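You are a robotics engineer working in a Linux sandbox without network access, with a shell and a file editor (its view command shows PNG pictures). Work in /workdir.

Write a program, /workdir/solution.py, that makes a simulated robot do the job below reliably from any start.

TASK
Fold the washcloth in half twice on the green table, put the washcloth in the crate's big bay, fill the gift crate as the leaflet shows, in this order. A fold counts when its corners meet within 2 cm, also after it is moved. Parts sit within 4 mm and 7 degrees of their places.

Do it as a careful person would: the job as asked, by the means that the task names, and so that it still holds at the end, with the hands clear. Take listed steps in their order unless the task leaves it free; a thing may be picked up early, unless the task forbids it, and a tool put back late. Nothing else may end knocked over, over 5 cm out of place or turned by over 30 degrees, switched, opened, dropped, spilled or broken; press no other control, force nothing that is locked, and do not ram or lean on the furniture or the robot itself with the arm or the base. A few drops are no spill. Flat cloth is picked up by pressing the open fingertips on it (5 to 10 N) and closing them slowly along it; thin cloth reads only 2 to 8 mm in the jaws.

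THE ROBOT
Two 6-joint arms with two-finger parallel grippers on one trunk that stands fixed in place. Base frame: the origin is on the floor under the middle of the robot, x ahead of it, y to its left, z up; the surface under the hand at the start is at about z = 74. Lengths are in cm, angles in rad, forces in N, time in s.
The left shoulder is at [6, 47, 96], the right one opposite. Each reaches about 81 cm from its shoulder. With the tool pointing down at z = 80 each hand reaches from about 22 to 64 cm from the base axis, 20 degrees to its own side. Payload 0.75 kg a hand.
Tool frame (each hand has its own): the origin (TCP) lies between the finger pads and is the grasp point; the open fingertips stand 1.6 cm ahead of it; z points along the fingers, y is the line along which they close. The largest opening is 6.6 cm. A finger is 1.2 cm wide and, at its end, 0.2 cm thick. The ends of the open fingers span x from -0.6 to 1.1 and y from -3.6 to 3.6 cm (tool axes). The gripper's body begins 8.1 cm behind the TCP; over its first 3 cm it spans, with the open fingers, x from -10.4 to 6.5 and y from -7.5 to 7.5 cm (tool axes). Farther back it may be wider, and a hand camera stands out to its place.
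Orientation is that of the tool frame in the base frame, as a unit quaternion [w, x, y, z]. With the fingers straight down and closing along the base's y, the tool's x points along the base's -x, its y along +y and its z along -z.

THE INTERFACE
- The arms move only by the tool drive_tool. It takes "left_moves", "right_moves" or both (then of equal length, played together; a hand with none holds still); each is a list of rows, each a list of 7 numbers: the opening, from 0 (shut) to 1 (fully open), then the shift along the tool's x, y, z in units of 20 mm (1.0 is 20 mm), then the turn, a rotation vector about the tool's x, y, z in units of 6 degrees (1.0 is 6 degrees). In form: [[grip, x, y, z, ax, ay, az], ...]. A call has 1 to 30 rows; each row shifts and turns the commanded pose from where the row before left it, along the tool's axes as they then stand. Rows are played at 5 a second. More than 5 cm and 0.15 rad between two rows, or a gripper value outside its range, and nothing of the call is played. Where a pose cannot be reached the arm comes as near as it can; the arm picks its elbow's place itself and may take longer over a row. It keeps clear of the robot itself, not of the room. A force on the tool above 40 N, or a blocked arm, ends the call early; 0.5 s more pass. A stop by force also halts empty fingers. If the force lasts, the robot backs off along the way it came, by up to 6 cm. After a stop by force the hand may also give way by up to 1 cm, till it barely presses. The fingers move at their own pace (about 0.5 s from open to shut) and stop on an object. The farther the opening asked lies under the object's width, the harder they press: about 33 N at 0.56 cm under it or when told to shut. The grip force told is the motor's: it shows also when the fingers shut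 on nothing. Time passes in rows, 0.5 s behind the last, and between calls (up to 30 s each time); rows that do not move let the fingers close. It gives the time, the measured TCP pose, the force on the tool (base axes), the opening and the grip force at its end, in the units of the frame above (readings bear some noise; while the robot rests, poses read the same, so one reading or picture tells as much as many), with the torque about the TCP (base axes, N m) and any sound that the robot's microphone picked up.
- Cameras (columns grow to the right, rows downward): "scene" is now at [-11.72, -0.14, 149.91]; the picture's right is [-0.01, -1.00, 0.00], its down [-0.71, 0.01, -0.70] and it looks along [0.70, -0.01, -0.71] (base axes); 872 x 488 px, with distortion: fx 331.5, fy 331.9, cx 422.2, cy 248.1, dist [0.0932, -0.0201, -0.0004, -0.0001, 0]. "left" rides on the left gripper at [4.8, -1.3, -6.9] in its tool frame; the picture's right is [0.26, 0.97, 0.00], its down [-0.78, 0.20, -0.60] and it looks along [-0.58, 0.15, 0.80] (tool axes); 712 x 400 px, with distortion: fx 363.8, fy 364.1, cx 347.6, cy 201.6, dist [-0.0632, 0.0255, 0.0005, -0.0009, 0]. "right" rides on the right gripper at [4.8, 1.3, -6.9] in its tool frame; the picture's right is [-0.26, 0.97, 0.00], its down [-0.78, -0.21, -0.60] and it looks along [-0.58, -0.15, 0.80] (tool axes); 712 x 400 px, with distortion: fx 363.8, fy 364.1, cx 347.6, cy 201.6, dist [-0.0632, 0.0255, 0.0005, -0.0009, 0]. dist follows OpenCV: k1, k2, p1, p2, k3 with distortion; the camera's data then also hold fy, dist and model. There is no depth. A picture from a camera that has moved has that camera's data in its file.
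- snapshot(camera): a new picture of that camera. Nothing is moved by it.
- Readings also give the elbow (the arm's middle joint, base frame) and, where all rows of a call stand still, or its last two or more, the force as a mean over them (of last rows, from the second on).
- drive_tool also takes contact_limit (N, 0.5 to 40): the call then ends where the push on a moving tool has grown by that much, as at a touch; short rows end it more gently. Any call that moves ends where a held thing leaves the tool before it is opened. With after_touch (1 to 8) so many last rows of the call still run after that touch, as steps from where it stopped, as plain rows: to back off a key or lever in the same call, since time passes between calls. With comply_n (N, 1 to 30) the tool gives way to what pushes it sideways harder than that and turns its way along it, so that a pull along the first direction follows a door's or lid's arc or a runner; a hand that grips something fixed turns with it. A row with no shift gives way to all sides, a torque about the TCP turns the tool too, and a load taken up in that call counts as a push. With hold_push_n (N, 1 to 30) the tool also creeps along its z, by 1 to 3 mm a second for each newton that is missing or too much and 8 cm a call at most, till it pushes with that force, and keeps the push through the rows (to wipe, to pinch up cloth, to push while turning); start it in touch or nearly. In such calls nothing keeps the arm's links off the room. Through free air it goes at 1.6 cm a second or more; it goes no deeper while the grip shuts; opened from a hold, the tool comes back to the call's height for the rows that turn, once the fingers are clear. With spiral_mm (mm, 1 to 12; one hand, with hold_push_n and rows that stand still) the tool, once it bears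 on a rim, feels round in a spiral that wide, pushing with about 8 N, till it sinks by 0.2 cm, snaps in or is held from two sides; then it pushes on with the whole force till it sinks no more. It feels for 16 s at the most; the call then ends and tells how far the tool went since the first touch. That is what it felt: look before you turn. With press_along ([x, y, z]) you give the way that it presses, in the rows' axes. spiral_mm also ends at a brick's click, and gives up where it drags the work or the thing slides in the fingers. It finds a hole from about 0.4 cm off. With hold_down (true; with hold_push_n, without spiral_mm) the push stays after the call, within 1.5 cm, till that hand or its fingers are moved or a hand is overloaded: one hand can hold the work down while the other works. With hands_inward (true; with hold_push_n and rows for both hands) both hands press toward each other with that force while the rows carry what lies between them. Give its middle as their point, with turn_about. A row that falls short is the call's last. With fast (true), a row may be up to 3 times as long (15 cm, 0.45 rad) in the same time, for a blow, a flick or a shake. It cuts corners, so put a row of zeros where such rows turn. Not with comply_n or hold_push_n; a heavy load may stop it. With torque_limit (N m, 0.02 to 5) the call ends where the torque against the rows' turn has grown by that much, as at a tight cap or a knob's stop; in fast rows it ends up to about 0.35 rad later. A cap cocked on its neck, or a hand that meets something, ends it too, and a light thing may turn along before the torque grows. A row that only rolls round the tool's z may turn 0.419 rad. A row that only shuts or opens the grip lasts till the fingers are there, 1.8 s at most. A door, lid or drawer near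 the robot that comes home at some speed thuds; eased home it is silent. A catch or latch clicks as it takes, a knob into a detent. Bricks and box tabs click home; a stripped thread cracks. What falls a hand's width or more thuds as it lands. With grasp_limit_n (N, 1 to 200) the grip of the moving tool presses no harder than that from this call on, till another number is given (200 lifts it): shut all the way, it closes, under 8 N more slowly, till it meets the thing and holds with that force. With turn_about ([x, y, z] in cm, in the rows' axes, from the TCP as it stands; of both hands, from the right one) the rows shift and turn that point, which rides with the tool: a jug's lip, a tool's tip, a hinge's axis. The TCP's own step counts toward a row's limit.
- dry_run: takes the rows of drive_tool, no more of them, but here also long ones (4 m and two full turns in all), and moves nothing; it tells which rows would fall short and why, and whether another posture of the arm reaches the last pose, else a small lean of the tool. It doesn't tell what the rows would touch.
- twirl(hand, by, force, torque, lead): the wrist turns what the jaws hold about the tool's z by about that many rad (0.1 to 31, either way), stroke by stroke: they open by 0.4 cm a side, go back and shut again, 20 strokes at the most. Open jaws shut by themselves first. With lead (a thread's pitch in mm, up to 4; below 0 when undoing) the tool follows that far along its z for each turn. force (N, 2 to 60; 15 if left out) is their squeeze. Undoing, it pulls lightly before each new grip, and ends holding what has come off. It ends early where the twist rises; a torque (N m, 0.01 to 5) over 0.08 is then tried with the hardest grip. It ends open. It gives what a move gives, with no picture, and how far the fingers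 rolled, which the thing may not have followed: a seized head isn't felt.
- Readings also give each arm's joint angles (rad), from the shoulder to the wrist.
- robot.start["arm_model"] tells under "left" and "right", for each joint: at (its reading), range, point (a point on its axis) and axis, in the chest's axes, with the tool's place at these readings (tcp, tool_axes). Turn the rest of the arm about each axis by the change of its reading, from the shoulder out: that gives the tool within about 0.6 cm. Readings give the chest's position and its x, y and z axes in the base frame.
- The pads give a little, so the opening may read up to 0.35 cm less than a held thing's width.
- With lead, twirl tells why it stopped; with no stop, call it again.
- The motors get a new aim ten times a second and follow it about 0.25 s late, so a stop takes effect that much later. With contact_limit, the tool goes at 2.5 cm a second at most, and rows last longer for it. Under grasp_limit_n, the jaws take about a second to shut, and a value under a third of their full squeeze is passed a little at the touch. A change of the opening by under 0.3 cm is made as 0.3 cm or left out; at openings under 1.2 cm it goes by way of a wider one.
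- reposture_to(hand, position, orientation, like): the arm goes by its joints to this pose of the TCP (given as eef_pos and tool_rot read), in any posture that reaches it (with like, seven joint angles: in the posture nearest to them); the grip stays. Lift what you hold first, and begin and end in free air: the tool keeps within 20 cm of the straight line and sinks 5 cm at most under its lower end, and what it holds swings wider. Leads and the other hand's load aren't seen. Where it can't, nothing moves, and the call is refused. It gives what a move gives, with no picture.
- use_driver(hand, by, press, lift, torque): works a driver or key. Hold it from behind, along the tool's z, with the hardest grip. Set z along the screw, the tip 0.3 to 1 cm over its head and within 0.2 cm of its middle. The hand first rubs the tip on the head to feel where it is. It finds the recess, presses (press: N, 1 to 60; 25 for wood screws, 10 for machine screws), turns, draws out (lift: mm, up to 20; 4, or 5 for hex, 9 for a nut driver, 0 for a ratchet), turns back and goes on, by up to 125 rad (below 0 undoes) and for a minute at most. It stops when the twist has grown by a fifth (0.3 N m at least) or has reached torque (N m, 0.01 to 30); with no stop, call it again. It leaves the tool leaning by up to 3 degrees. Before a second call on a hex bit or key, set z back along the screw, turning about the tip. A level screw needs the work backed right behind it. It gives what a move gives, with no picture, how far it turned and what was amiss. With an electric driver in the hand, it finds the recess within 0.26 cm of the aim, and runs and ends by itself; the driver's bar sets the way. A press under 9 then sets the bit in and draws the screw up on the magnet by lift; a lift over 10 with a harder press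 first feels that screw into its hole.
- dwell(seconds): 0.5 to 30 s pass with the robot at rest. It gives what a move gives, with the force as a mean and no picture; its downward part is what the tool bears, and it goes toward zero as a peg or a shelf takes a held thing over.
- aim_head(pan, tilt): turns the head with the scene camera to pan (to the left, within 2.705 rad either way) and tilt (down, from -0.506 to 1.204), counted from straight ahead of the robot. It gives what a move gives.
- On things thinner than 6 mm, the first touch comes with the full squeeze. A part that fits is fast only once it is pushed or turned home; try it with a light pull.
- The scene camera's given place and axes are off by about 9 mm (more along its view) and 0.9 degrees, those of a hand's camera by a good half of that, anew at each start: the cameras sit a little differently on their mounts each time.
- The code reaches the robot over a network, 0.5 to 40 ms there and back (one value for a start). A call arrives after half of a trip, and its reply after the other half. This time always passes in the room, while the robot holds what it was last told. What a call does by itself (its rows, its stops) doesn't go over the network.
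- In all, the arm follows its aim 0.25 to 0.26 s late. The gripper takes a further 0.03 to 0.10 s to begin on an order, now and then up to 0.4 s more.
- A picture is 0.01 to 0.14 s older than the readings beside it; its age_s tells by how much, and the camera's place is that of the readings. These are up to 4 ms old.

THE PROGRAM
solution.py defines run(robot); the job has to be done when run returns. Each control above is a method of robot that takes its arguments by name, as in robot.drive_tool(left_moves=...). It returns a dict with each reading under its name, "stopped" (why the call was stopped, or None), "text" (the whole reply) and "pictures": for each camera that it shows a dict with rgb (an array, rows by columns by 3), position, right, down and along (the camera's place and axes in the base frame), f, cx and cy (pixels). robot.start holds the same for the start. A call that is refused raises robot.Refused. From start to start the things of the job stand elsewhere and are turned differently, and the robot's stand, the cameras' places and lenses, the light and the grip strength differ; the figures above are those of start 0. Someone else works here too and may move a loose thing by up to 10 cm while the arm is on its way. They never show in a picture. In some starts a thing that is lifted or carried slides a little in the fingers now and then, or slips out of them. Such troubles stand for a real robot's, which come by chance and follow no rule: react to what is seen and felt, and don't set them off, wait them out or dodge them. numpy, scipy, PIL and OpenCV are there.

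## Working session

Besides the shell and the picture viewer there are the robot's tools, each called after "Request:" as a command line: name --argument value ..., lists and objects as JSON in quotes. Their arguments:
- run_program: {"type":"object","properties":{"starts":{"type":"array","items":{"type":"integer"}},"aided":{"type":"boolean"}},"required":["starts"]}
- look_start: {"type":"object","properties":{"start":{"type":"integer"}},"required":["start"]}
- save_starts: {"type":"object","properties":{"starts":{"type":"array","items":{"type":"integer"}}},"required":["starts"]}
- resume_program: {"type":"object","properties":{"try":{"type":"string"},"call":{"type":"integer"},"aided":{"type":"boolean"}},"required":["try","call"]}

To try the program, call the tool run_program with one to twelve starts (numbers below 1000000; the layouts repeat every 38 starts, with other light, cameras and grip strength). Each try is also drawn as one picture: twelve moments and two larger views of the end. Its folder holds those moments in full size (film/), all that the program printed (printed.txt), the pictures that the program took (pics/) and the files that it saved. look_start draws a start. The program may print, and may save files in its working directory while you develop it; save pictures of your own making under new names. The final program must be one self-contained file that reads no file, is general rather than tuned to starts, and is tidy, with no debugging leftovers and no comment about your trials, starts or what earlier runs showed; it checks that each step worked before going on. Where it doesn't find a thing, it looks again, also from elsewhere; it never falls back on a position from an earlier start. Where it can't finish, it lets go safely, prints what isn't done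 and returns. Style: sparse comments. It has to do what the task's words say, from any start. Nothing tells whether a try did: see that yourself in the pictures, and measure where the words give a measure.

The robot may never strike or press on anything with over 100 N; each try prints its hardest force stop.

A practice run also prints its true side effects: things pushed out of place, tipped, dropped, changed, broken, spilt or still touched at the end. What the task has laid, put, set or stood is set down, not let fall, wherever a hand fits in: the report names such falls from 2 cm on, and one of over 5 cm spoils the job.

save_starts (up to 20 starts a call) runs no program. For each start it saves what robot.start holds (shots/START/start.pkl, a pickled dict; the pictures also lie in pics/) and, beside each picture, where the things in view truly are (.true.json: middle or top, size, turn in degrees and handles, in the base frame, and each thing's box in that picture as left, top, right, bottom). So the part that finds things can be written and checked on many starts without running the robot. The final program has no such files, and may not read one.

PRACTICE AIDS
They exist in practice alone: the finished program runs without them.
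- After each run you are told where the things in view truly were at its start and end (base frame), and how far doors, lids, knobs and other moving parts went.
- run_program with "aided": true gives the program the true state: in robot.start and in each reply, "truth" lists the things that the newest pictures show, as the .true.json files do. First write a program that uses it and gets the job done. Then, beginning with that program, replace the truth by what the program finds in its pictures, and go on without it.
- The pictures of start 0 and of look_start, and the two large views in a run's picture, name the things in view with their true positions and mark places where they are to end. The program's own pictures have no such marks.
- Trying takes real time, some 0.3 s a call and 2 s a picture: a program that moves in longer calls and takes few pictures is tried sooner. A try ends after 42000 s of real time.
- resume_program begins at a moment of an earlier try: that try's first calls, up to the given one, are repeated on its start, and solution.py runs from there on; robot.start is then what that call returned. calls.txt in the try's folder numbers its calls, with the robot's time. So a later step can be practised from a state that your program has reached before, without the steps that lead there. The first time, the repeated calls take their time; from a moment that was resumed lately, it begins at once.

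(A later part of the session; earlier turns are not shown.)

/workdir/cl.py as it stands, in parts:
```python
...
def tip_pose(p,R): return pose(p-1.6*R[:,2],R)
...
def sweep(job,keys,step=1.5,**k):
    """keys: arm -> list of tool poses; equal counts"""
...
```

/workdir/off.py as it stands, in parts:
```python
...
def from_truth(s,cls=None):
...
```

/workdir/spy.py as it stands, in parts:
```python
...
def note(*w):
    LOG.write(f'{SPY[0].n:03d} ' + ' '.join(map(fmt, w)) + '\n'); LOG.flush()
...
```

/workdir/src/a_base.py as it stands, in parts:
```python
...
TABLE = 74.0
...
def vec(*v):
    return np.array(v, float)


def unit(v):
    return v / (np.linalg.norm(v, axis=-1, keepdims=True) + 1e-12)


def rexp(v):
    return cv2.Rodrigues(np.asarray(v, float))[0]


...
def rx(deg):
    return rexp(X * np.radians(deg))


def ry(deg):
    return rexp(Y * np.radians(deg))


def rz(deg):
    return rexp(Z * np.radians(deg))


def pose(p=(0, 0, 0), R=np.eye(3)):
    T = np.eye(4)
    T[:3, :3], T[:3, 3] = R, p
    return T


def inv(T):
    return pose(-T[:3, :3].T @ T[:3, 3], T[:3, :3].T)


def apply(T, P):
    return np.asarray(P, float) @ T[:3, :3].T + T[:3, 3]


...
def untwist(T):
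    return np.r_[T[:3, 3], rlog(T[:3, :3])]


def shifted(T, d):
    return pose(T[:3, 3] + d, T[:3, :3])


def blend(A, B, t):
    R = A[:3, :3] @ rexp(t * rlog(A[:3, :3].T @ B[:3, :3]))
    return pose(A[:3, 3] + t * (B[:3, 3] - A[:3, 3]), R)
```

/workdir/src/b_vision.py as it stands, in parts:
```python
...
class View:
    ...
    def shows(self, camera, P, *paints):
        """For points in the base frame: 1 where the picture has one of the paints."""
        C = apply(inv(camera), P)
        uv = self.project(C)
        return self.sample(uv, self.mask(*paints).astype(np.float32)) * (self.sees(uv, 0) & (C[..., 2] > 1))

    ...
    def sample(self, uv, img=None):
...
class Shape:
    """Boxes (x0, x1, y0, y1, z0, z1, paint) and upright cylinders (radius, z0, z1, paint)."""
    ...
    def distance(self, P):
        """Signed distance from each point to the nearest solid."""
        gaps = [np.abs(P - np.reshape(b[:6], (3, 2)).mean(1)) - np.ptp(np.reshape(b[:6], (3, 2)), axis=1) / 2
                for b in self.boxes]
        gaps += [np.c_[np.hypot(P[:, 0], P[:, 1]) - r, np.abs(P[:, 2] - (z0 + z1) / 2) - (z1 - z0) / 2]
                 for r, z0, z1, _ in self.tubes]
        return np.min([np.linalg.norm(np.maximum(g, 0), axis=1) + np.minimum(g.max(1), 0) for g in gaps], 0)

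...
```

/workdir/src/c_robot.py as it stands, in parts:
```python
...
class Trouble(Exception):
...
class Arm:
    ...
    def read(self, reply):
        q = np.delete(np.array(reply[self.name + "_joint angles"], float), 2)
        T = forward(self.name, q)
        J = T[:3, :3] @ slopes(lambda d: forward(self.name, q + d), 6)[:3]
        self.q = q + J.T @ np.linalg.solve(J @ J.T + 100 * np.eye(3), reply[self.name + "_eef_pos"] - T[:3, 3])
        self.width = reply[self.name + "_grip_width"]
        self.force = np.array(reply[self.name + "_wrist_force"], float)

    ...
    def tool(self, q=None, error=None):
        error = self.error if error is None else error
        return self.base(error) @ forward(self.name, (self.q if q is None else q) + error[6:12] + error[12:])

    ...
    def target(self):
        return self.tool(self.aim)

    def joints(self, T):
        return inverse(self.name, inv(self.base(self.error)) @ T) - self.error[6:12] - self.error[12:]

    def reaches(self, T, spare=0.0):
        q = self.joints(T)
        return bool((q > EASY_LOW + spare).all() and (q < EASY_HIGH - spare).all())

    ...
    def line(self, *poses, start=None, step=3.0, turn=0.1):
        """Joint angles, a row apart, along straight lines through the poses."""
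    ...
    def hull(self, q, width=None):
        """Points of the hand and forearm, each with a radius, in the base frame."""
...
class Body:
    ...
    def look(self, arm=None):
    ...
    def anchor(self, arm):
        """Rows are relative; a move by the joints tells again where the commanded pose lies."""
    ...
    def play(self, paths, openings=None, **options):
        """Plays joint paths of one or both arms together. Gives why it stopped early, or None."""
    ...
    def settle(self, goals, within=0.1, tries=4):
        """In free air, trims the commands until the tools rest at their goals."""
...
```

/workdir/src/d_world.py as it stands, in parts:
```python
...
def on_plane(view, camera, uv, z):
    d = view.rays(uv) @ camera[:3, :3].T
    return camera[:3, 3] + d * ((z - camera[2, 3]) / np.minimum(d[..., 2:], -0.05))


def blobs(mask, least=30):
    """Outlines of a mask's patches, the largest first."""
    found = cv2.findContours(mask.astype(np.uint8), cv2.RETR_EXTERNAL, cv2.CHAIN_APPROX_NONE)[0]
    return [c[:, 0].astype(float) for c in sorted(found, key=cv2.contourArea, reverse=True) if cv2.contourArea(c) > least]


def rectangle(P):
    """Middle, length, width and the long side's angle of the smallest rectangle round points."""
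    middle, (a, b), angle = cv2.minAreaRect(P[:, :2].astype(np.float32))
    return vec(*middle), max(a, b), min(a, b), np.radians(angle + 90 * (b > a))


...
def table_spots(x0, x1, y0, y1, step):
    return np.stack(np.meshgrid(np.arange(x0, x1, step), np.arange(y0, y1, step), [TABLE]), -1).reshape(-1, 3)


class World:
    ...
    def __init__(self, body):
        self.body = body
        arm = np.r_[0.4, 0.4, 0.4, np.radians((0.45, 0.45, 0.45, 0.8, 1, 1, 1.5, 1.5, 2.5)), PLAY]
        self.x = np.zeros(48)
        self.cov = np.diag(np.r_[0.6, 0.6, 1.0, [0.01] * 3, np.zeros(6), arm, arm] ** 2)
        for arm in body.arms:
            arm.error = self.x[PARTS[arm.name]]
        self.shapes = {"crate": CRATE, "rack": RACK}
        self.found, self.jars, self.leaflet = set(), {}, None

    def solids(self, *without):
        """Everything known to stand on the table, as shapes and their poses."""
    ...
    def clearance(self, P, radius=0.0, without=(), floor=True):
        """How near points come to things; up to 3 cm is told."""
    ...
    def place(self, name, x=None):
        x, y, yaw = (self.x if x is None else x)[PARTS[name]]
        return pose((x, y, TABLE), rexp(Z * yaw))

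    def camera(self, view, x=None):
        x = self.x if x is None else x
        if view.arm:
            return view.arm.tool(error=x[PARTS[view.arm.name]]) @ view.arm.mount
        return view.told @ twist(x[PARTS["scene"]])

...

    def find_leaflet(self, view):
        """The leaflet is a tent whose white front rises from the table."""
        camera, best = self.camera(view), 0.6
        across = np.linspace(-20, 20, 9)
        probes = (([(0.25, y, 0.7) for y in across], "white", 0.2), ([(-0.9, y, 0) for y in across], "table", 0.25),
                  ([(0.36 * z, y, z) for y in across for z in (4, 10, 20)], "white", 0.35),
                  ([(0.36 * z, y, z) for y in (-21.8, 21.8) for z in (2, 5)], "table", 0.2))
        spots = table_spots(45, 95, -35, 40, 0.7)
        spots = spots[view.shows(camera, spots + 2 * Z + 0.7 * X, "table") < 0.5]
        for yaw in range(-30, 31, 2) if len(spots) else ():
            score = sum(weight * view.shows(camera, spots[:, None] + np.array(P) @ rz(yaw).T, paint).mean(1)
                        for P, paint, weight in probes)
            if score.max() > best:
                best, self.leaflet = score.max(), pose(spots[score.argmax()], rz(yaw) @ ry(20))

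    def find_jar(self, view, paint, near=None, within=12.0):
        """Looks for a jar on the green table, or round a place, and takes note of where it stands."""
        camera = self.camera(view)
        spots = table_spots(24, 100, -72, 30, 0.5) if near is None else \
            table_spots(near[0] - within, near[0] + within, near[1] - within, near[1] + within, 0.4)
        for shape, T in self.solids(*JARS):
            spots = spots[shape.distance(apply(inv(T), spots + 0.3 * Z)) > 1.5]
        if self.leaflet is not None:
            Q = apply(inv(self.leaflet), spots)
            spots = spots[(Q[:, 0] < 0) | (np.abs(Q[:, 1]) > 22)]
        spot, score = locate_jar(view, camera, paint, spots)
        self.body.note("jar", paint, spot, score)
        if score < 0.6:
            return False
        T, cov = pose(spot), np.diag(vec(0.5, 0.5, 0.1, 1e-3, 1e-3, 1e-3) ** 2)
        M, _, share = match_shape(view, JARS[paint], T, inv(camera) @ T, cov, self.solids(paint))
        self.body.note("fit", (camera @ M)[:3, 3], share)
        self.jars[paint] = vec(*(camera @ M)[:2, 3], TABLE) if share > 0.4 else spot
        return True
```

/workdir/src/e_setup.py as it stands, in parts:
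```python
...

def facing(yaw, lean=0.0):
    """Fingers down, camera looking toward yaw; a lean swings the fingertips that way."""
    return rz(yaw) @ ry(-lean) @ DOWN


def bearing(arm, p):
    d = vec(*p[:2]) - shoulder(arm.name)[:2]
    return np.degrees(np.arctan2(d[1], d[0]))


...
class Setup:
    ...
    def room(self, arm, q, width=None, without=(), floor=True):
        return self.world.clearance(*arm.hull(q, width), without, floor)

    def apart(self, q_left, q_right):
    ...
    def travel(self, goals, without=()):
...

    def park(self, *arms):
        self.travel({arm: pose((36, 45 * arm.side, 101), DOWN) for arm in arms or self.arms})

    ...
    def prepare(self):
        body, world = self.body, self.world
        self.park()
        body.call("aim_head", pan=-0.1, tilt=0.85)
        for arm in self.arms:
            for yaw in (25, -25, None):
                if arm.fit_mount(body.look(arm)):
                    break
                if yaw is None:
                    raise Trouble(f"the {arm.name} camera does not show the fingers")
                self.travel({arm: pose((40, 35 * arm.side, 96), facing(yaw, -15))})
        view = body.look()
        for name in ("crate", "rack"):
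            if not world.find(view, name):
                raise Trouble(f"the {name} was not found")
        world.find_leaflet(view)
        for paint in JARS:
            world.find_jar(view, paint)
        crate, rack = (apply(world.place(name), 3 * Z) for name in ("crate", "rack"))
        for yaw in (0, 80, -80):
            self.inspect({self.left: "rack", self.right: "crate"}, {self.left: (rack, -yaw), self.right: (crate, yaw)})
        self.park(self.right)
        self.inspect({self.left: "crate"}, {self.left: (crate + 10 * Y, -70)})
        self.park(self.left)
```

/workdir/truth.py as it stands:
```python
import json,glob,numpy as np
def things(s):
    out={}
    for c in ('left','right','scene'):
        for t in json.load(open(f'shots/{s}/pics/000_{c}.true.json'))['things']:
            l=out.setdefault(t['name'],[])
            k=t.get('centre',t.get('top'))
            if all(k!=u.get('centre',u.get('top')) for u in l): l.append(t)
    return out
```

```bash
cd /workdir; python3 - <<'E'
s=open('src/e_setup.py').read()
s=s.replace('''def facing(yaw, lean=0.0):''','''PLATFORM = Shape([(-30, 18.3, -60, 60, 0, 83.1, "black")], step=50)


def facing(yaw, lean=0.0):''')
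s=s.replace('''def bearing(arm, p):''','''def tip_pose(p, R):
    return pose(p - 1.6 * R[:, 2], R)


def bearing(arm, p):''')
s=s.replace('''        return self.world.clearance(*arm.hull(q, width), without, floor)
''','''        P, radius = arm.hull(q, width)
        return min(self.world.clearance(P, radius, without, floor), (PLATFORM.distance(P) - radius).min())

    def fits(self, arm, poses, width=None, without=(), least=0.3):
        """Tells whether an arm reaches all the poses and touches nothing there but the table."""
        return all(arm.reaches(T, 0.02) for T in poses) and all(
            self.room(arm, arm.joints(T), width, without, False) > least for T in poses)
''')
s=s.replace('''    def park(self''','''    def sweep(self, keys, step=1.5, **options):
        """Moves hands in step with each other along straight lines through their poses."""
        paths = {arm: [] for arm in keys}
        chains = {arm: [arm.target(), *poses] for arm, poses in keys.items()}
        for legs in zip(*(zip(chain, chain[1:]) for chain in chains.values())):
            moves = np.array([untwist(inv(A) @ B) for A, B in legs])
            n = int(max(np.linalg.norm(moves[:, :3], axis=1).max() / step,
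                        np.linalg.norm(moves[:, 3:], axis=1).max() / 0.12)) + 1
            for arm, (A, B) in zip(keys, legs):
                paths[arm] += [arm.joints(blend(A, B, (i + 1) / n)) for i in range(n)]
        return self.body.play(paths, **options)

    def park(self''')
s=s.replace('''        world.find_leaflet(view)
''','''        world.find_table(view)
        world.find_leaflet(view)
''')
open('src/e_setup.py','w').write(s)
s=open('src/d_world.py').read()
s=s.replace('''        self.found, self.jars, self.leaflet = set(), {}, None
''','''        self.found, self.jars, self.leaflet = set(), {}, None
        self.front = self.right_end = None
''')
s=s.replace('''    def find_leaflet(self''','''    def find_table(self, view):
        """The green table's near edge and its right end."""
        spots = table_spots(15, 100, -95, 45, 0.5).reshape(280, 170, 3)
        green = view.shows(self.camera(view), spots, "table", "cloth") > 0.5
        self.front = spots[0, np.argmax(green[130:230].mean(0) > 0.5), 0]
        self.right_end = spots[np.argmax(green[:, 30:].mean(1) > 0.4), 0, 1]

    def find_leaflet(self''')
s=s.replace("table_spots(24, 100, -72, 30, 0.5) if","table_spots(self.front, 100, self.right_end, 30, 0.5) if")
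open('src/d_world.py','w').write(s)
E
cat > src/f_cloth.py <<'E'
from src.e_setup import *


# The washcloth

SHEET = 29.6
SKEW = 28
STRIP = np.array([(x, y, z) for y in np.linspace(-15.4, 15.4, 22) for x in np.linspace(-2, 21, 17)
                  for z in ((0.5,) if x < 14 else (1.2, 5))])


def sharp_corner(P, corner, inward):
    """Where the two edges that leave a corner of an outline meet."""
    lines = []
    for turn in (45, -45):
        d = rz(turn)[:2, :2] @ inward
        n = vec(-d[1], d[0])
        along, off, fit = (P - corner) @ d, (P - corner) @ n, vec(0, 0)
        for within in (1.5, 0.6, 0.25):
            m = (along > 1) & (along < 6) & (np.abs(off - np.polyval(fit, along)) < np.minimum(within, 0.8 * along))
            if m.sum() < 15 or np.ptp(along[m]) < 1.5:
                return corner
            fit = np.polyfit(along[m], off[m], 1)
        lines.append((n - fit[0] * d, fit[1]))
    return corner + np.linalg.solve([line[0] for line in lines], [line[1] for line in lines])


def squared(P):
    """The frame of the smallest rectangle round an outline, its x most nearly ahead, and the outline in it."""
    middle, _, _, yaw = rectangle(P)
    T = pose((*middle, TABLE), rexp(Z * ((yaw + np.pi / 4) % (np.pi / 2) - np.pi / 4)))
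    return T, apply(inv(T), P)


def ends(Q, row, within=1.2):
    """The right and the left end of an outline along one of its rows; NaN where it does not show."""
    y = Q[np.abs(Q[:, 0] - row) < within, 1]
    return [np.median(y[m]) if m.sum() > 3 else np.nan for m in (y < y.min(initial=99) + 0.8, y > y.max(initial=-99) - 0.8)]


def edge_pose(T, row, y, height, roll, lean):
    """Fingertips at a place of the frame T, closing along its y; a roll swings them that way."""
    return T @ tip_pose(vec(row, y, height), rx(roll) @ facing(0, lean))


def edge_pinch(T, row, edge, lean, opening, bunch, heights, rolls):
    """Poses for a pinch in which one finger pins the cloth while the other pushes its edge up against it."""
    return [edge_pose(T, row, edge - 0.55 + (opening + k * (opening - bunch)) / 2, np.interp(k, (0, 1), heights),
                      np.interp(k, (0, 1), rolls), lean) for k in np.linspace(0, 1, 11)]


def second_fold(T, row, right, middle, lean):
    """Poses that pinch the strip's right end, and those that carry it over to the left end."""
    pinch = edge_pinch(T, row, right, lean, 5.4, 0.9, (0.3, 0.4), (4, 8))
    pin = right + 4.85
    stop = 2 * middle - pin - 0.4
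    way = ((pin + 3, 6, 10), (middle, 9, 18), (stop - 4, 6, 27), (stop, 2.6, 30))
    return pinch, [edge_pose(T, row + 0.3, y, height, roll, lean) for y, height, roll in way]


def drape_way(arm, T, half, lean):
    """Poses that lay the hanging cloth down toward the robot; a flat descent keeps its edges from tucking in."""
    return [T @ tip_pose(vec(x, arm.side * half, height), ry(-tilt) @ facing(-90 * arm.side, lean))
            for x, height, tilt in ((18, 14.8, 15), (9.6, 11.8, 25), (0, 1.2, 30))]


class Folding(Setup):
    def outline(self, height, bare=False):
        """The cloth's outline in the scene camera's picture; with bare, only where the table shows beside it."""
        view = self.body.look()
        mask = cv2.morphologyEx(view.mask("cloth").astype(np.uint8), cv2.MORPH_OPEN, np.ones((3, 3)))
        if mask.sum() < 300:
            return np.zeros((0, 3))
        warm = view.img[..., 0] + view.img[..., 1] - 2 * view.img[..., 2]
        level = (np.median(warm[mask > 0]) + np.median(warm[view.mask("table")])) / 2
        warm = np.where(cv2.dilate(mask, np.ones((5, 5))) > 0, warm, 0)
        warm = np.where(cv2.morphologyEx(mask, cv2.MORPH_CLOSE, np.ones((7, 7))) > 0, np.maximum(warm, level + 20), warm)
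        uv = (blobs(cv2.resize(warm.astype(np.float32), None, fx=3, fy=3) > level, 0)[0] - 1) / 3
        if bare:
            uv = uv[view.sample(uv, cv2.blur(view.mask("table").astype(np.float32), (7, 7))) > 0.2]
        return on_plane(view, self.world.camera(view), uv, TABLE + height)

    def pinch(self, poses, outline, opening, bunch, push, least):
        """Presses the open fingertips on the cloth, closes them along it and lifts. Tells whether all hands hold."""
        body = self.body
        above = {arm: shifted(T[0], 3.2 * Z) for arm, T in poses.items()}
        for arm in poses:
            arm.opening = opening
        self.travel(above)
        body.settle(above, 0.2)
        now = self.outline(outline[0, 2] - TABLE, bare=True)
        if len(now) < 50 or np.median(cKDTree(outline).query(now)[0]) > 0.5:
            return False
        stopped = self.sweep({arm: T[:1] for arm, T in poses.items()}, 0.8)
        stopped = stopped or body.play({arm: [arm.aim] * 4 for arm in poses}, hold_push_n=push)
        stopped = stopped or body.play({arm: [arm.joints(U) for U in T[1:] + T[-1:]] for arm, T in poses.items()},
                                       {arm: [*np.linspace(opening, bunch, 11)[1:], 0] for arm in poses},
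                                       hold_push_n=push)
        body.note("pinch", stopped, [(untwist(inv(T[-1]) @ arm.tool())[:3], arm.width) for arm, T in poses.items()])
        if stopped or min(arm.width for arm in poses) < least:
            body.play({arm: [arm.aim] * 2 for arm in poses}, {arm: [opening] for arm in poses})
        stopped = self.sweep({arm: [shifted(T[-1], 3.5 * Z)] for arm, T in poses.items()}, 1.2) or stopped
        for arm in poses:
            body.anchor(arm)
        body.note("lifted", stopped, [arm.width for arm in poses])
        return not stopped and all(least <= arm.width < bunch + 1 for arm in poses)

    def strip_places(self):
        """Frames in which the cloth can be laid down as a strip and folded again, the roomiest first."""
        world, places = self.world, []
        crate = apply(world.place("crate"), 17.1 * Y)
        finger = np.array([(x, -18.7, 5) for x in (4.5, 6.5, 8.5)])
        for yaw in range(-20, 21, 5):
            for x in np.arange(27.5, 44, 1.5):
                for y in crate[1] + np.arange(16, 24, 0.4):
                    T = pose((x, y, TABLE), rz(yaw))
                    P = apply(T, STRIP)
                    if P[:, 0].min() > world.front + 1:
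                        room = min(1.5, world.clearance(P, floor=False),
                                   world.clearance(apply(T, finger), floor=False) + 0.1)
                        places.append((room - 0.015 * abs(yaw) - 0.03 * x - 0.02 * y, room, T))
        for _, room, T in sorted(places, key=lambda place: -place[0]):
            if room > -0.5 and self.second_plan(T, 6.8, -15.4, 0) is not None:
                yield T

    def second_plan(self, T, row, right, middle):
        for least in (0.2, -0.4):
            for lean in (5, 15, 25):
                pinch, way = second_fold(T, row, right, middle, lean)
                if self.fits(self.right, [pinch[0]], 5.4, least=least) and self.fits(
                        self.right, [*way, way[-1] @ pose((0, 2.2, 0)), shifted(way[-1], 2.5 * T[:3, 1])], 1):
                    return pinch, way
        return None

    def drape_plan(self, T, corners):
        """For both hands: poses that pinch the cloth on its middle line, and those that lay it down."""
        for strip in self.strip_places():
            plan = {}
            for arm, (near, far) in ((self.left, corners[[0, 3]]), (self.right, corners[[1, 2]])):
                for inset, lean in ((i, a) for i in (3.5, 4.5, 5.5) for a in (5, 12, 19, 26)):
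                    p = (near + far) / 2 - (0.1, arm.side * inset)
                    pinch = [T @ tip_pose(vec(*p, 0.25 + 0.88 * np.sin(np.radians(lean - 5))),
                                          facing(-90 * arm.side - SKEW * max(0, 1 - k / 9), lean)) for k in range(11)]
                    way = [shifted(pinch[-1], 14.5 * Z), *drape_way(arm, strip, SHEET / 2 - inset, lean)]
                    if self.fits(arm, [pinch[0], pinch[-1]], 5, least=0.5) and self.fits(arm, way, 1):
                        plan[arm] = pinch, way
                        break
            if len(plan) == 2:
                return plan
        raise Trouble("there is no room to fold the washcloth")

    def fold_first(self, outline):
        """Lifts the cloth by its middle line, so that the halves hang together, and lays it down.
        The fingers start askew: that shifts the halves by what the outer one loses in the second fold."""
        T, Q = squared(outline)
        Q = Q[:, :2]
        corners = np.array([sharp_corner(Q, Q[np.argmax(Q @ d)], -unit(vec(*d)))
                            for d in ((-1, 1), (-1, -1), (1, -1), (1, 1))])
        plan = self.drape_plan(T, corners)
        if self.pinch({arm: plan[arm][0] for arm in plan}, outline, 5.0, 0, 9, 0.15):
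            if not self.sweep({arm: plan[arm][1][:2] for arm in plan}, 2.0):
                self.sweep({arm: plan[arm][1][2:] for arm in plan})
        self.body.play({arm: [arm.aim] * 3 + arm.line(shifted(arm.target(), 4 * Z), step=1.5) for arm in plan},
                       {arm: [1, 1.8] for arm in plan})

    def fold_second(self, outline):
        """Carries the strip's right end over until the crease lies on the strip's middle."""
        arm = self.right
        T, Q = squared(outline)
        row = Q[:, 0].max() - 6.7
        (right, _), (_, left), middle = ends(Q, row), ends(Q, row - 3, 2.5), np.mean(ends(Q, row + 4))
        plan = self.second_plan(T, row, right, middle)
        if plan is None:
            raise Trouble("there is no room for the second fold")
        if self.pinch({arm: plan[0]}, outline, 5.4, 0.9, 7, 0.53) and not self.sweep({arm: plan[1]}):
            for _ in range(3):
                Q = apply(inv(T), self.outline(1.2, bare=True))
                crease, end = ends(Q[Q[:, 1] < middle + 4], row + 0.5, 2)[0], ends(Q, row - 3, 2.5)[1]
                short = 2 * (middle + np.nan_to_num(end - left) + 0.15 - crease)
                self.body.note("crease", crease, middle, end - left, short)
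                goal = shifted(arm.target(), min(short, 2.5) * T[:3, 1])
                if not short > 0.3 or not arm.reaches(goal @ pose((0, 2.2, 0))):
                    break
                self.sweep({arm: [goal]}, 0.6)
        self.release(arm, 5.0, 1)

    def release(self, arm, opening, side):
        """Opens while the finger that lies on the cloth stays where it is, and draws back."""
        T, widths = arm.target(), np.linspace(min(arm.width, opening), opening, 5)
        path = [arm.joints(T @ pose(Y * side * (width - widths[0]) / 2)) for width in widths[1:]]
        path += arm.line(arm.tool(path[-1]) @ pose(-7 * Z), start=path[-1])
        self.body.play({arm: path}, {arm: widths[1:]})

    def stow(self, outline):
        """Takes the folded cloth by its last crease and draws it over the crate's rim into the big bay."""
        arm, crate = self.right, self.world.place("crate")
        T, Q = squared(outline)
        for lean in (5, 12, 19, 26):
            pinch = edge_pinch(T, 0, ends(Q, 0)[0], lean, 6.5, 1.6, (0.6, 0.8), (8, 12))
            way = [edge_pose(crate, 0, y, height, roll, lean) for y, height, roll in
                   ((24, 7.3, 10), (14.1, 7.3, 5), (9.1, 4.3, 5), (4.4, 2.1, 8))]
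            if self.fits(arm, [pinch[0], pinch[-1], shifted(pinch[-1], 3.5 * Z)], 6.5) and self.fits(arm, way, 1.5):
                break
        else:
            raise Trouble("the folded washcloth is out of reach")
        if self.pinch({arm: pinch}, outline, 6.5, 1.6, 7, 0.7):
            self.sweep({arm: way})
        self.release(arm, 5.6, -1)

    def pack_cloth(self):
        """Does to the cloth whatever its shape shows to be next."""
        folds = 0
        for _ in range(10):
            self.park()
            outline = self.outline((0.3, 0.8, 1.3)[folds])
            if not len(outline):
                raise Trouble("the washcloth was not found")
            T, Q = squared(outline)
            size = np.ptp(Q[:, :2], axis=0)
            self.body.note("cloth", T[:2, 3], size)
            halved = size < 0.65 * SHEET
            folds = int(halved.sum())
            if folds == 2 and (np.abs(apply(inv(self.world.place("crate")), T[:3, 3])[:2] - (0, 6.7)) < 4).all():
                return
            if (size < np.where(halved, 0.42, 0.85) * SHEET).any() or (halved[1] and not halved[0]):
                raise Trouble("the washcloth lies crumpled")
            (self.fold_first, self.fold_second, self.stow)[folds](outline)
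        raise Trouble("the washcloth could not be picked up")
E
cat > t21.py <<'E'
from off import *
import time
for s in range(38):
    job,t=from_truth(s,Folding); w=job.world; w.front=w.x[6]-14.8
    C=np.array(t['washcloth'][0]['own_corners']); T,Q=squared(C)
    Q=Q[:,:2]; corners=np.array([Q[np.argmax(Q@d)] for d in ((-1,1),(-1,-1),(1,-1),(1,1))])
    t0=time.time()
    try: plan=job.drape_plan(T,corners)
    except Trouble as e: print(s,e); continue
    L,R=job.arms; a,b=(apply(plan[k][1][-1],1.6*Z) for k in (L,R)); yaw=np.degrees(np.arctan2(*(b-a)[:2]*(1,-1)))
    half=[np.linalg.norm(apply(plan[k][0][0],1.6*Z)[:2]-C.mean(0)[:2]) for k in (L,R)]
    S=pose(vec(*(b+unit(a-b)*half[1])[:2],74),rz(yaw)); p2=job.second_plan(S,6.8,-15.4,0)
    print(s,S[:2,3].round(1),round(yaw),'inset',(14.8-np.array(half)).round(1),'lean',[round(np.degrees(np.arccos(-plan[k][0][0][2,2]))) for k in (L,R)],'cloth %.1f'%w.clearance(apply(S,STRIP),floor=False),'f2',p2 and ('%.1f'%job.room(R,R.joints(p2[0][0]),5.4,floor=False),round(np.degrees(np.arccos(-p2[0][0][2,2])))),'%.0fs'%(time.time()-t0),end=' | ' if s%2==0 else '\n')
E
python3 t21.py
```

```text
0 there is no room to fold the washcloth
1 there is no room to fold the washcloth
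2 [32.  -2.7] 0 inset [3.7 3.7] lean [5, 5] cloth 3.0 f2 ('1.4', 6) 4s | 3 [32.  -2.7] 0 inset [3.7 3.7] lean [5, 5] cloth 3.0 f2 ('1.4', 6) 4s
4 [32.  -5.9] 0 inset [3.7 4.7] lean [12, 5] cloth 0.6 f2 ('-0.2', 6) 3s | 5 [35.   0.7] 10 inset [3.7 3.7] lean [5, 5] cloth 1.6 f2 ('0.3', 25) 3s
6 [32.  -2.7] 0 inset [3.7 3.7] lean [5, 5] cloth 2.7 f2 ('1.4', 6) 3s | 7 there is no room to fold the washcloth
8 there is no room to fold the washcloth
9 there is no room to fold the washcloth
10 there is no room to fold the washcloth
11 there is no room to fold the washcloth
12 there is no room to fold the washcloth
13 there is no room to fold the washcloth
14 there is no room to fold the washcloth
15 there is no room to fold the washcloth
16 [32.   2.3] 0 inset [3.7 3.7] lean [5, 5] cloth 3.0 f2 ('1.4', 25) 1s | 17 there is no room to fold the washcloth
18 [32.   2.3] 0 inset [3.7 3.7] lean [5, 5] cloth 3.0 f2 ('1.4', 25) 3s | 19 there is no room to fold the washcloth
20 there is no room to fold the washcloth
21 there is no room to fold the washcloth
22 [32.  -2.7] 0 inset [3.7 3.7] lean [5, 5] cloth 3.0 f2 ('1.4', 6) 3s | 23 there is no room to fold the washcloth
24 there is no room to fold the washcloth
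25 [32.  -2.7] 0 inset [3.7 3.7] lean [5, 5] cloth 2.7 f2 ('1.4', 6) 3s
26 [32.  -2.7] 0 inset [3.7 3.7] lean [5, 5] cloth 3.0 f2 ('1.4', 6) 3s | 27 there is no room to fold the washcloth
28 there is no room to fold the washcloth
29 there is no room to fold the washcloth
30 there is no room to fold the washcloth
31 there is no room to fold the washcloth
32 there is no room to fold the washcloth
33 [32.  -1.4] 0 inset [3.8 3.8] lean [5, 5] cloth 1.1 f2 ('-0.3', 6) 1s
34 there is no room to fold the washcloth
35 [32.   2.3] 0 inset [3.7 3.7] lean [5, 5] cloth 3.0 f2 ('1.4', 25) 3s
36 there is no room to fold the washcloth
37 there is no room to fold the washcloth
```

```bash
cd /workdir && ls && wc -l src/*.py
```

```text
__pycache__
build.sh
build0.sh
cl.py
cl2.py
dev.py
kin.py
lib0.py
m1.py
m10.py
m11.py
m12.py
m13.py
m14.py
m15.py
m16.py
m17.py
m18.py
m2.py
m3.py
m4.py
m5.py
m6.py
m7.py
m8.py
m9.py
m_cal.py
m_fr.py
off.py
pics
pics.py
res.sh
runs
sheet.py
shots
solution.py
spy.py
src
start0
t1.py
t10.py
t11.py
t12.py
t13.py
t14.py
t15.py
t16.py
t17.py
t18.py
t19.py
t2.py
t20.py
t21.py
t3.py
t4.py
t5.py
t6.py
t7.py
t8.py
t9.py
tmp
truth.py
   68 src/a_base.py
  305 src/b_vision.py
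  281 src/c_robot.py
  215 src/d_world.py
  134 src/e_setup.py
  228 src/f_cloth.py
 1231 total
```

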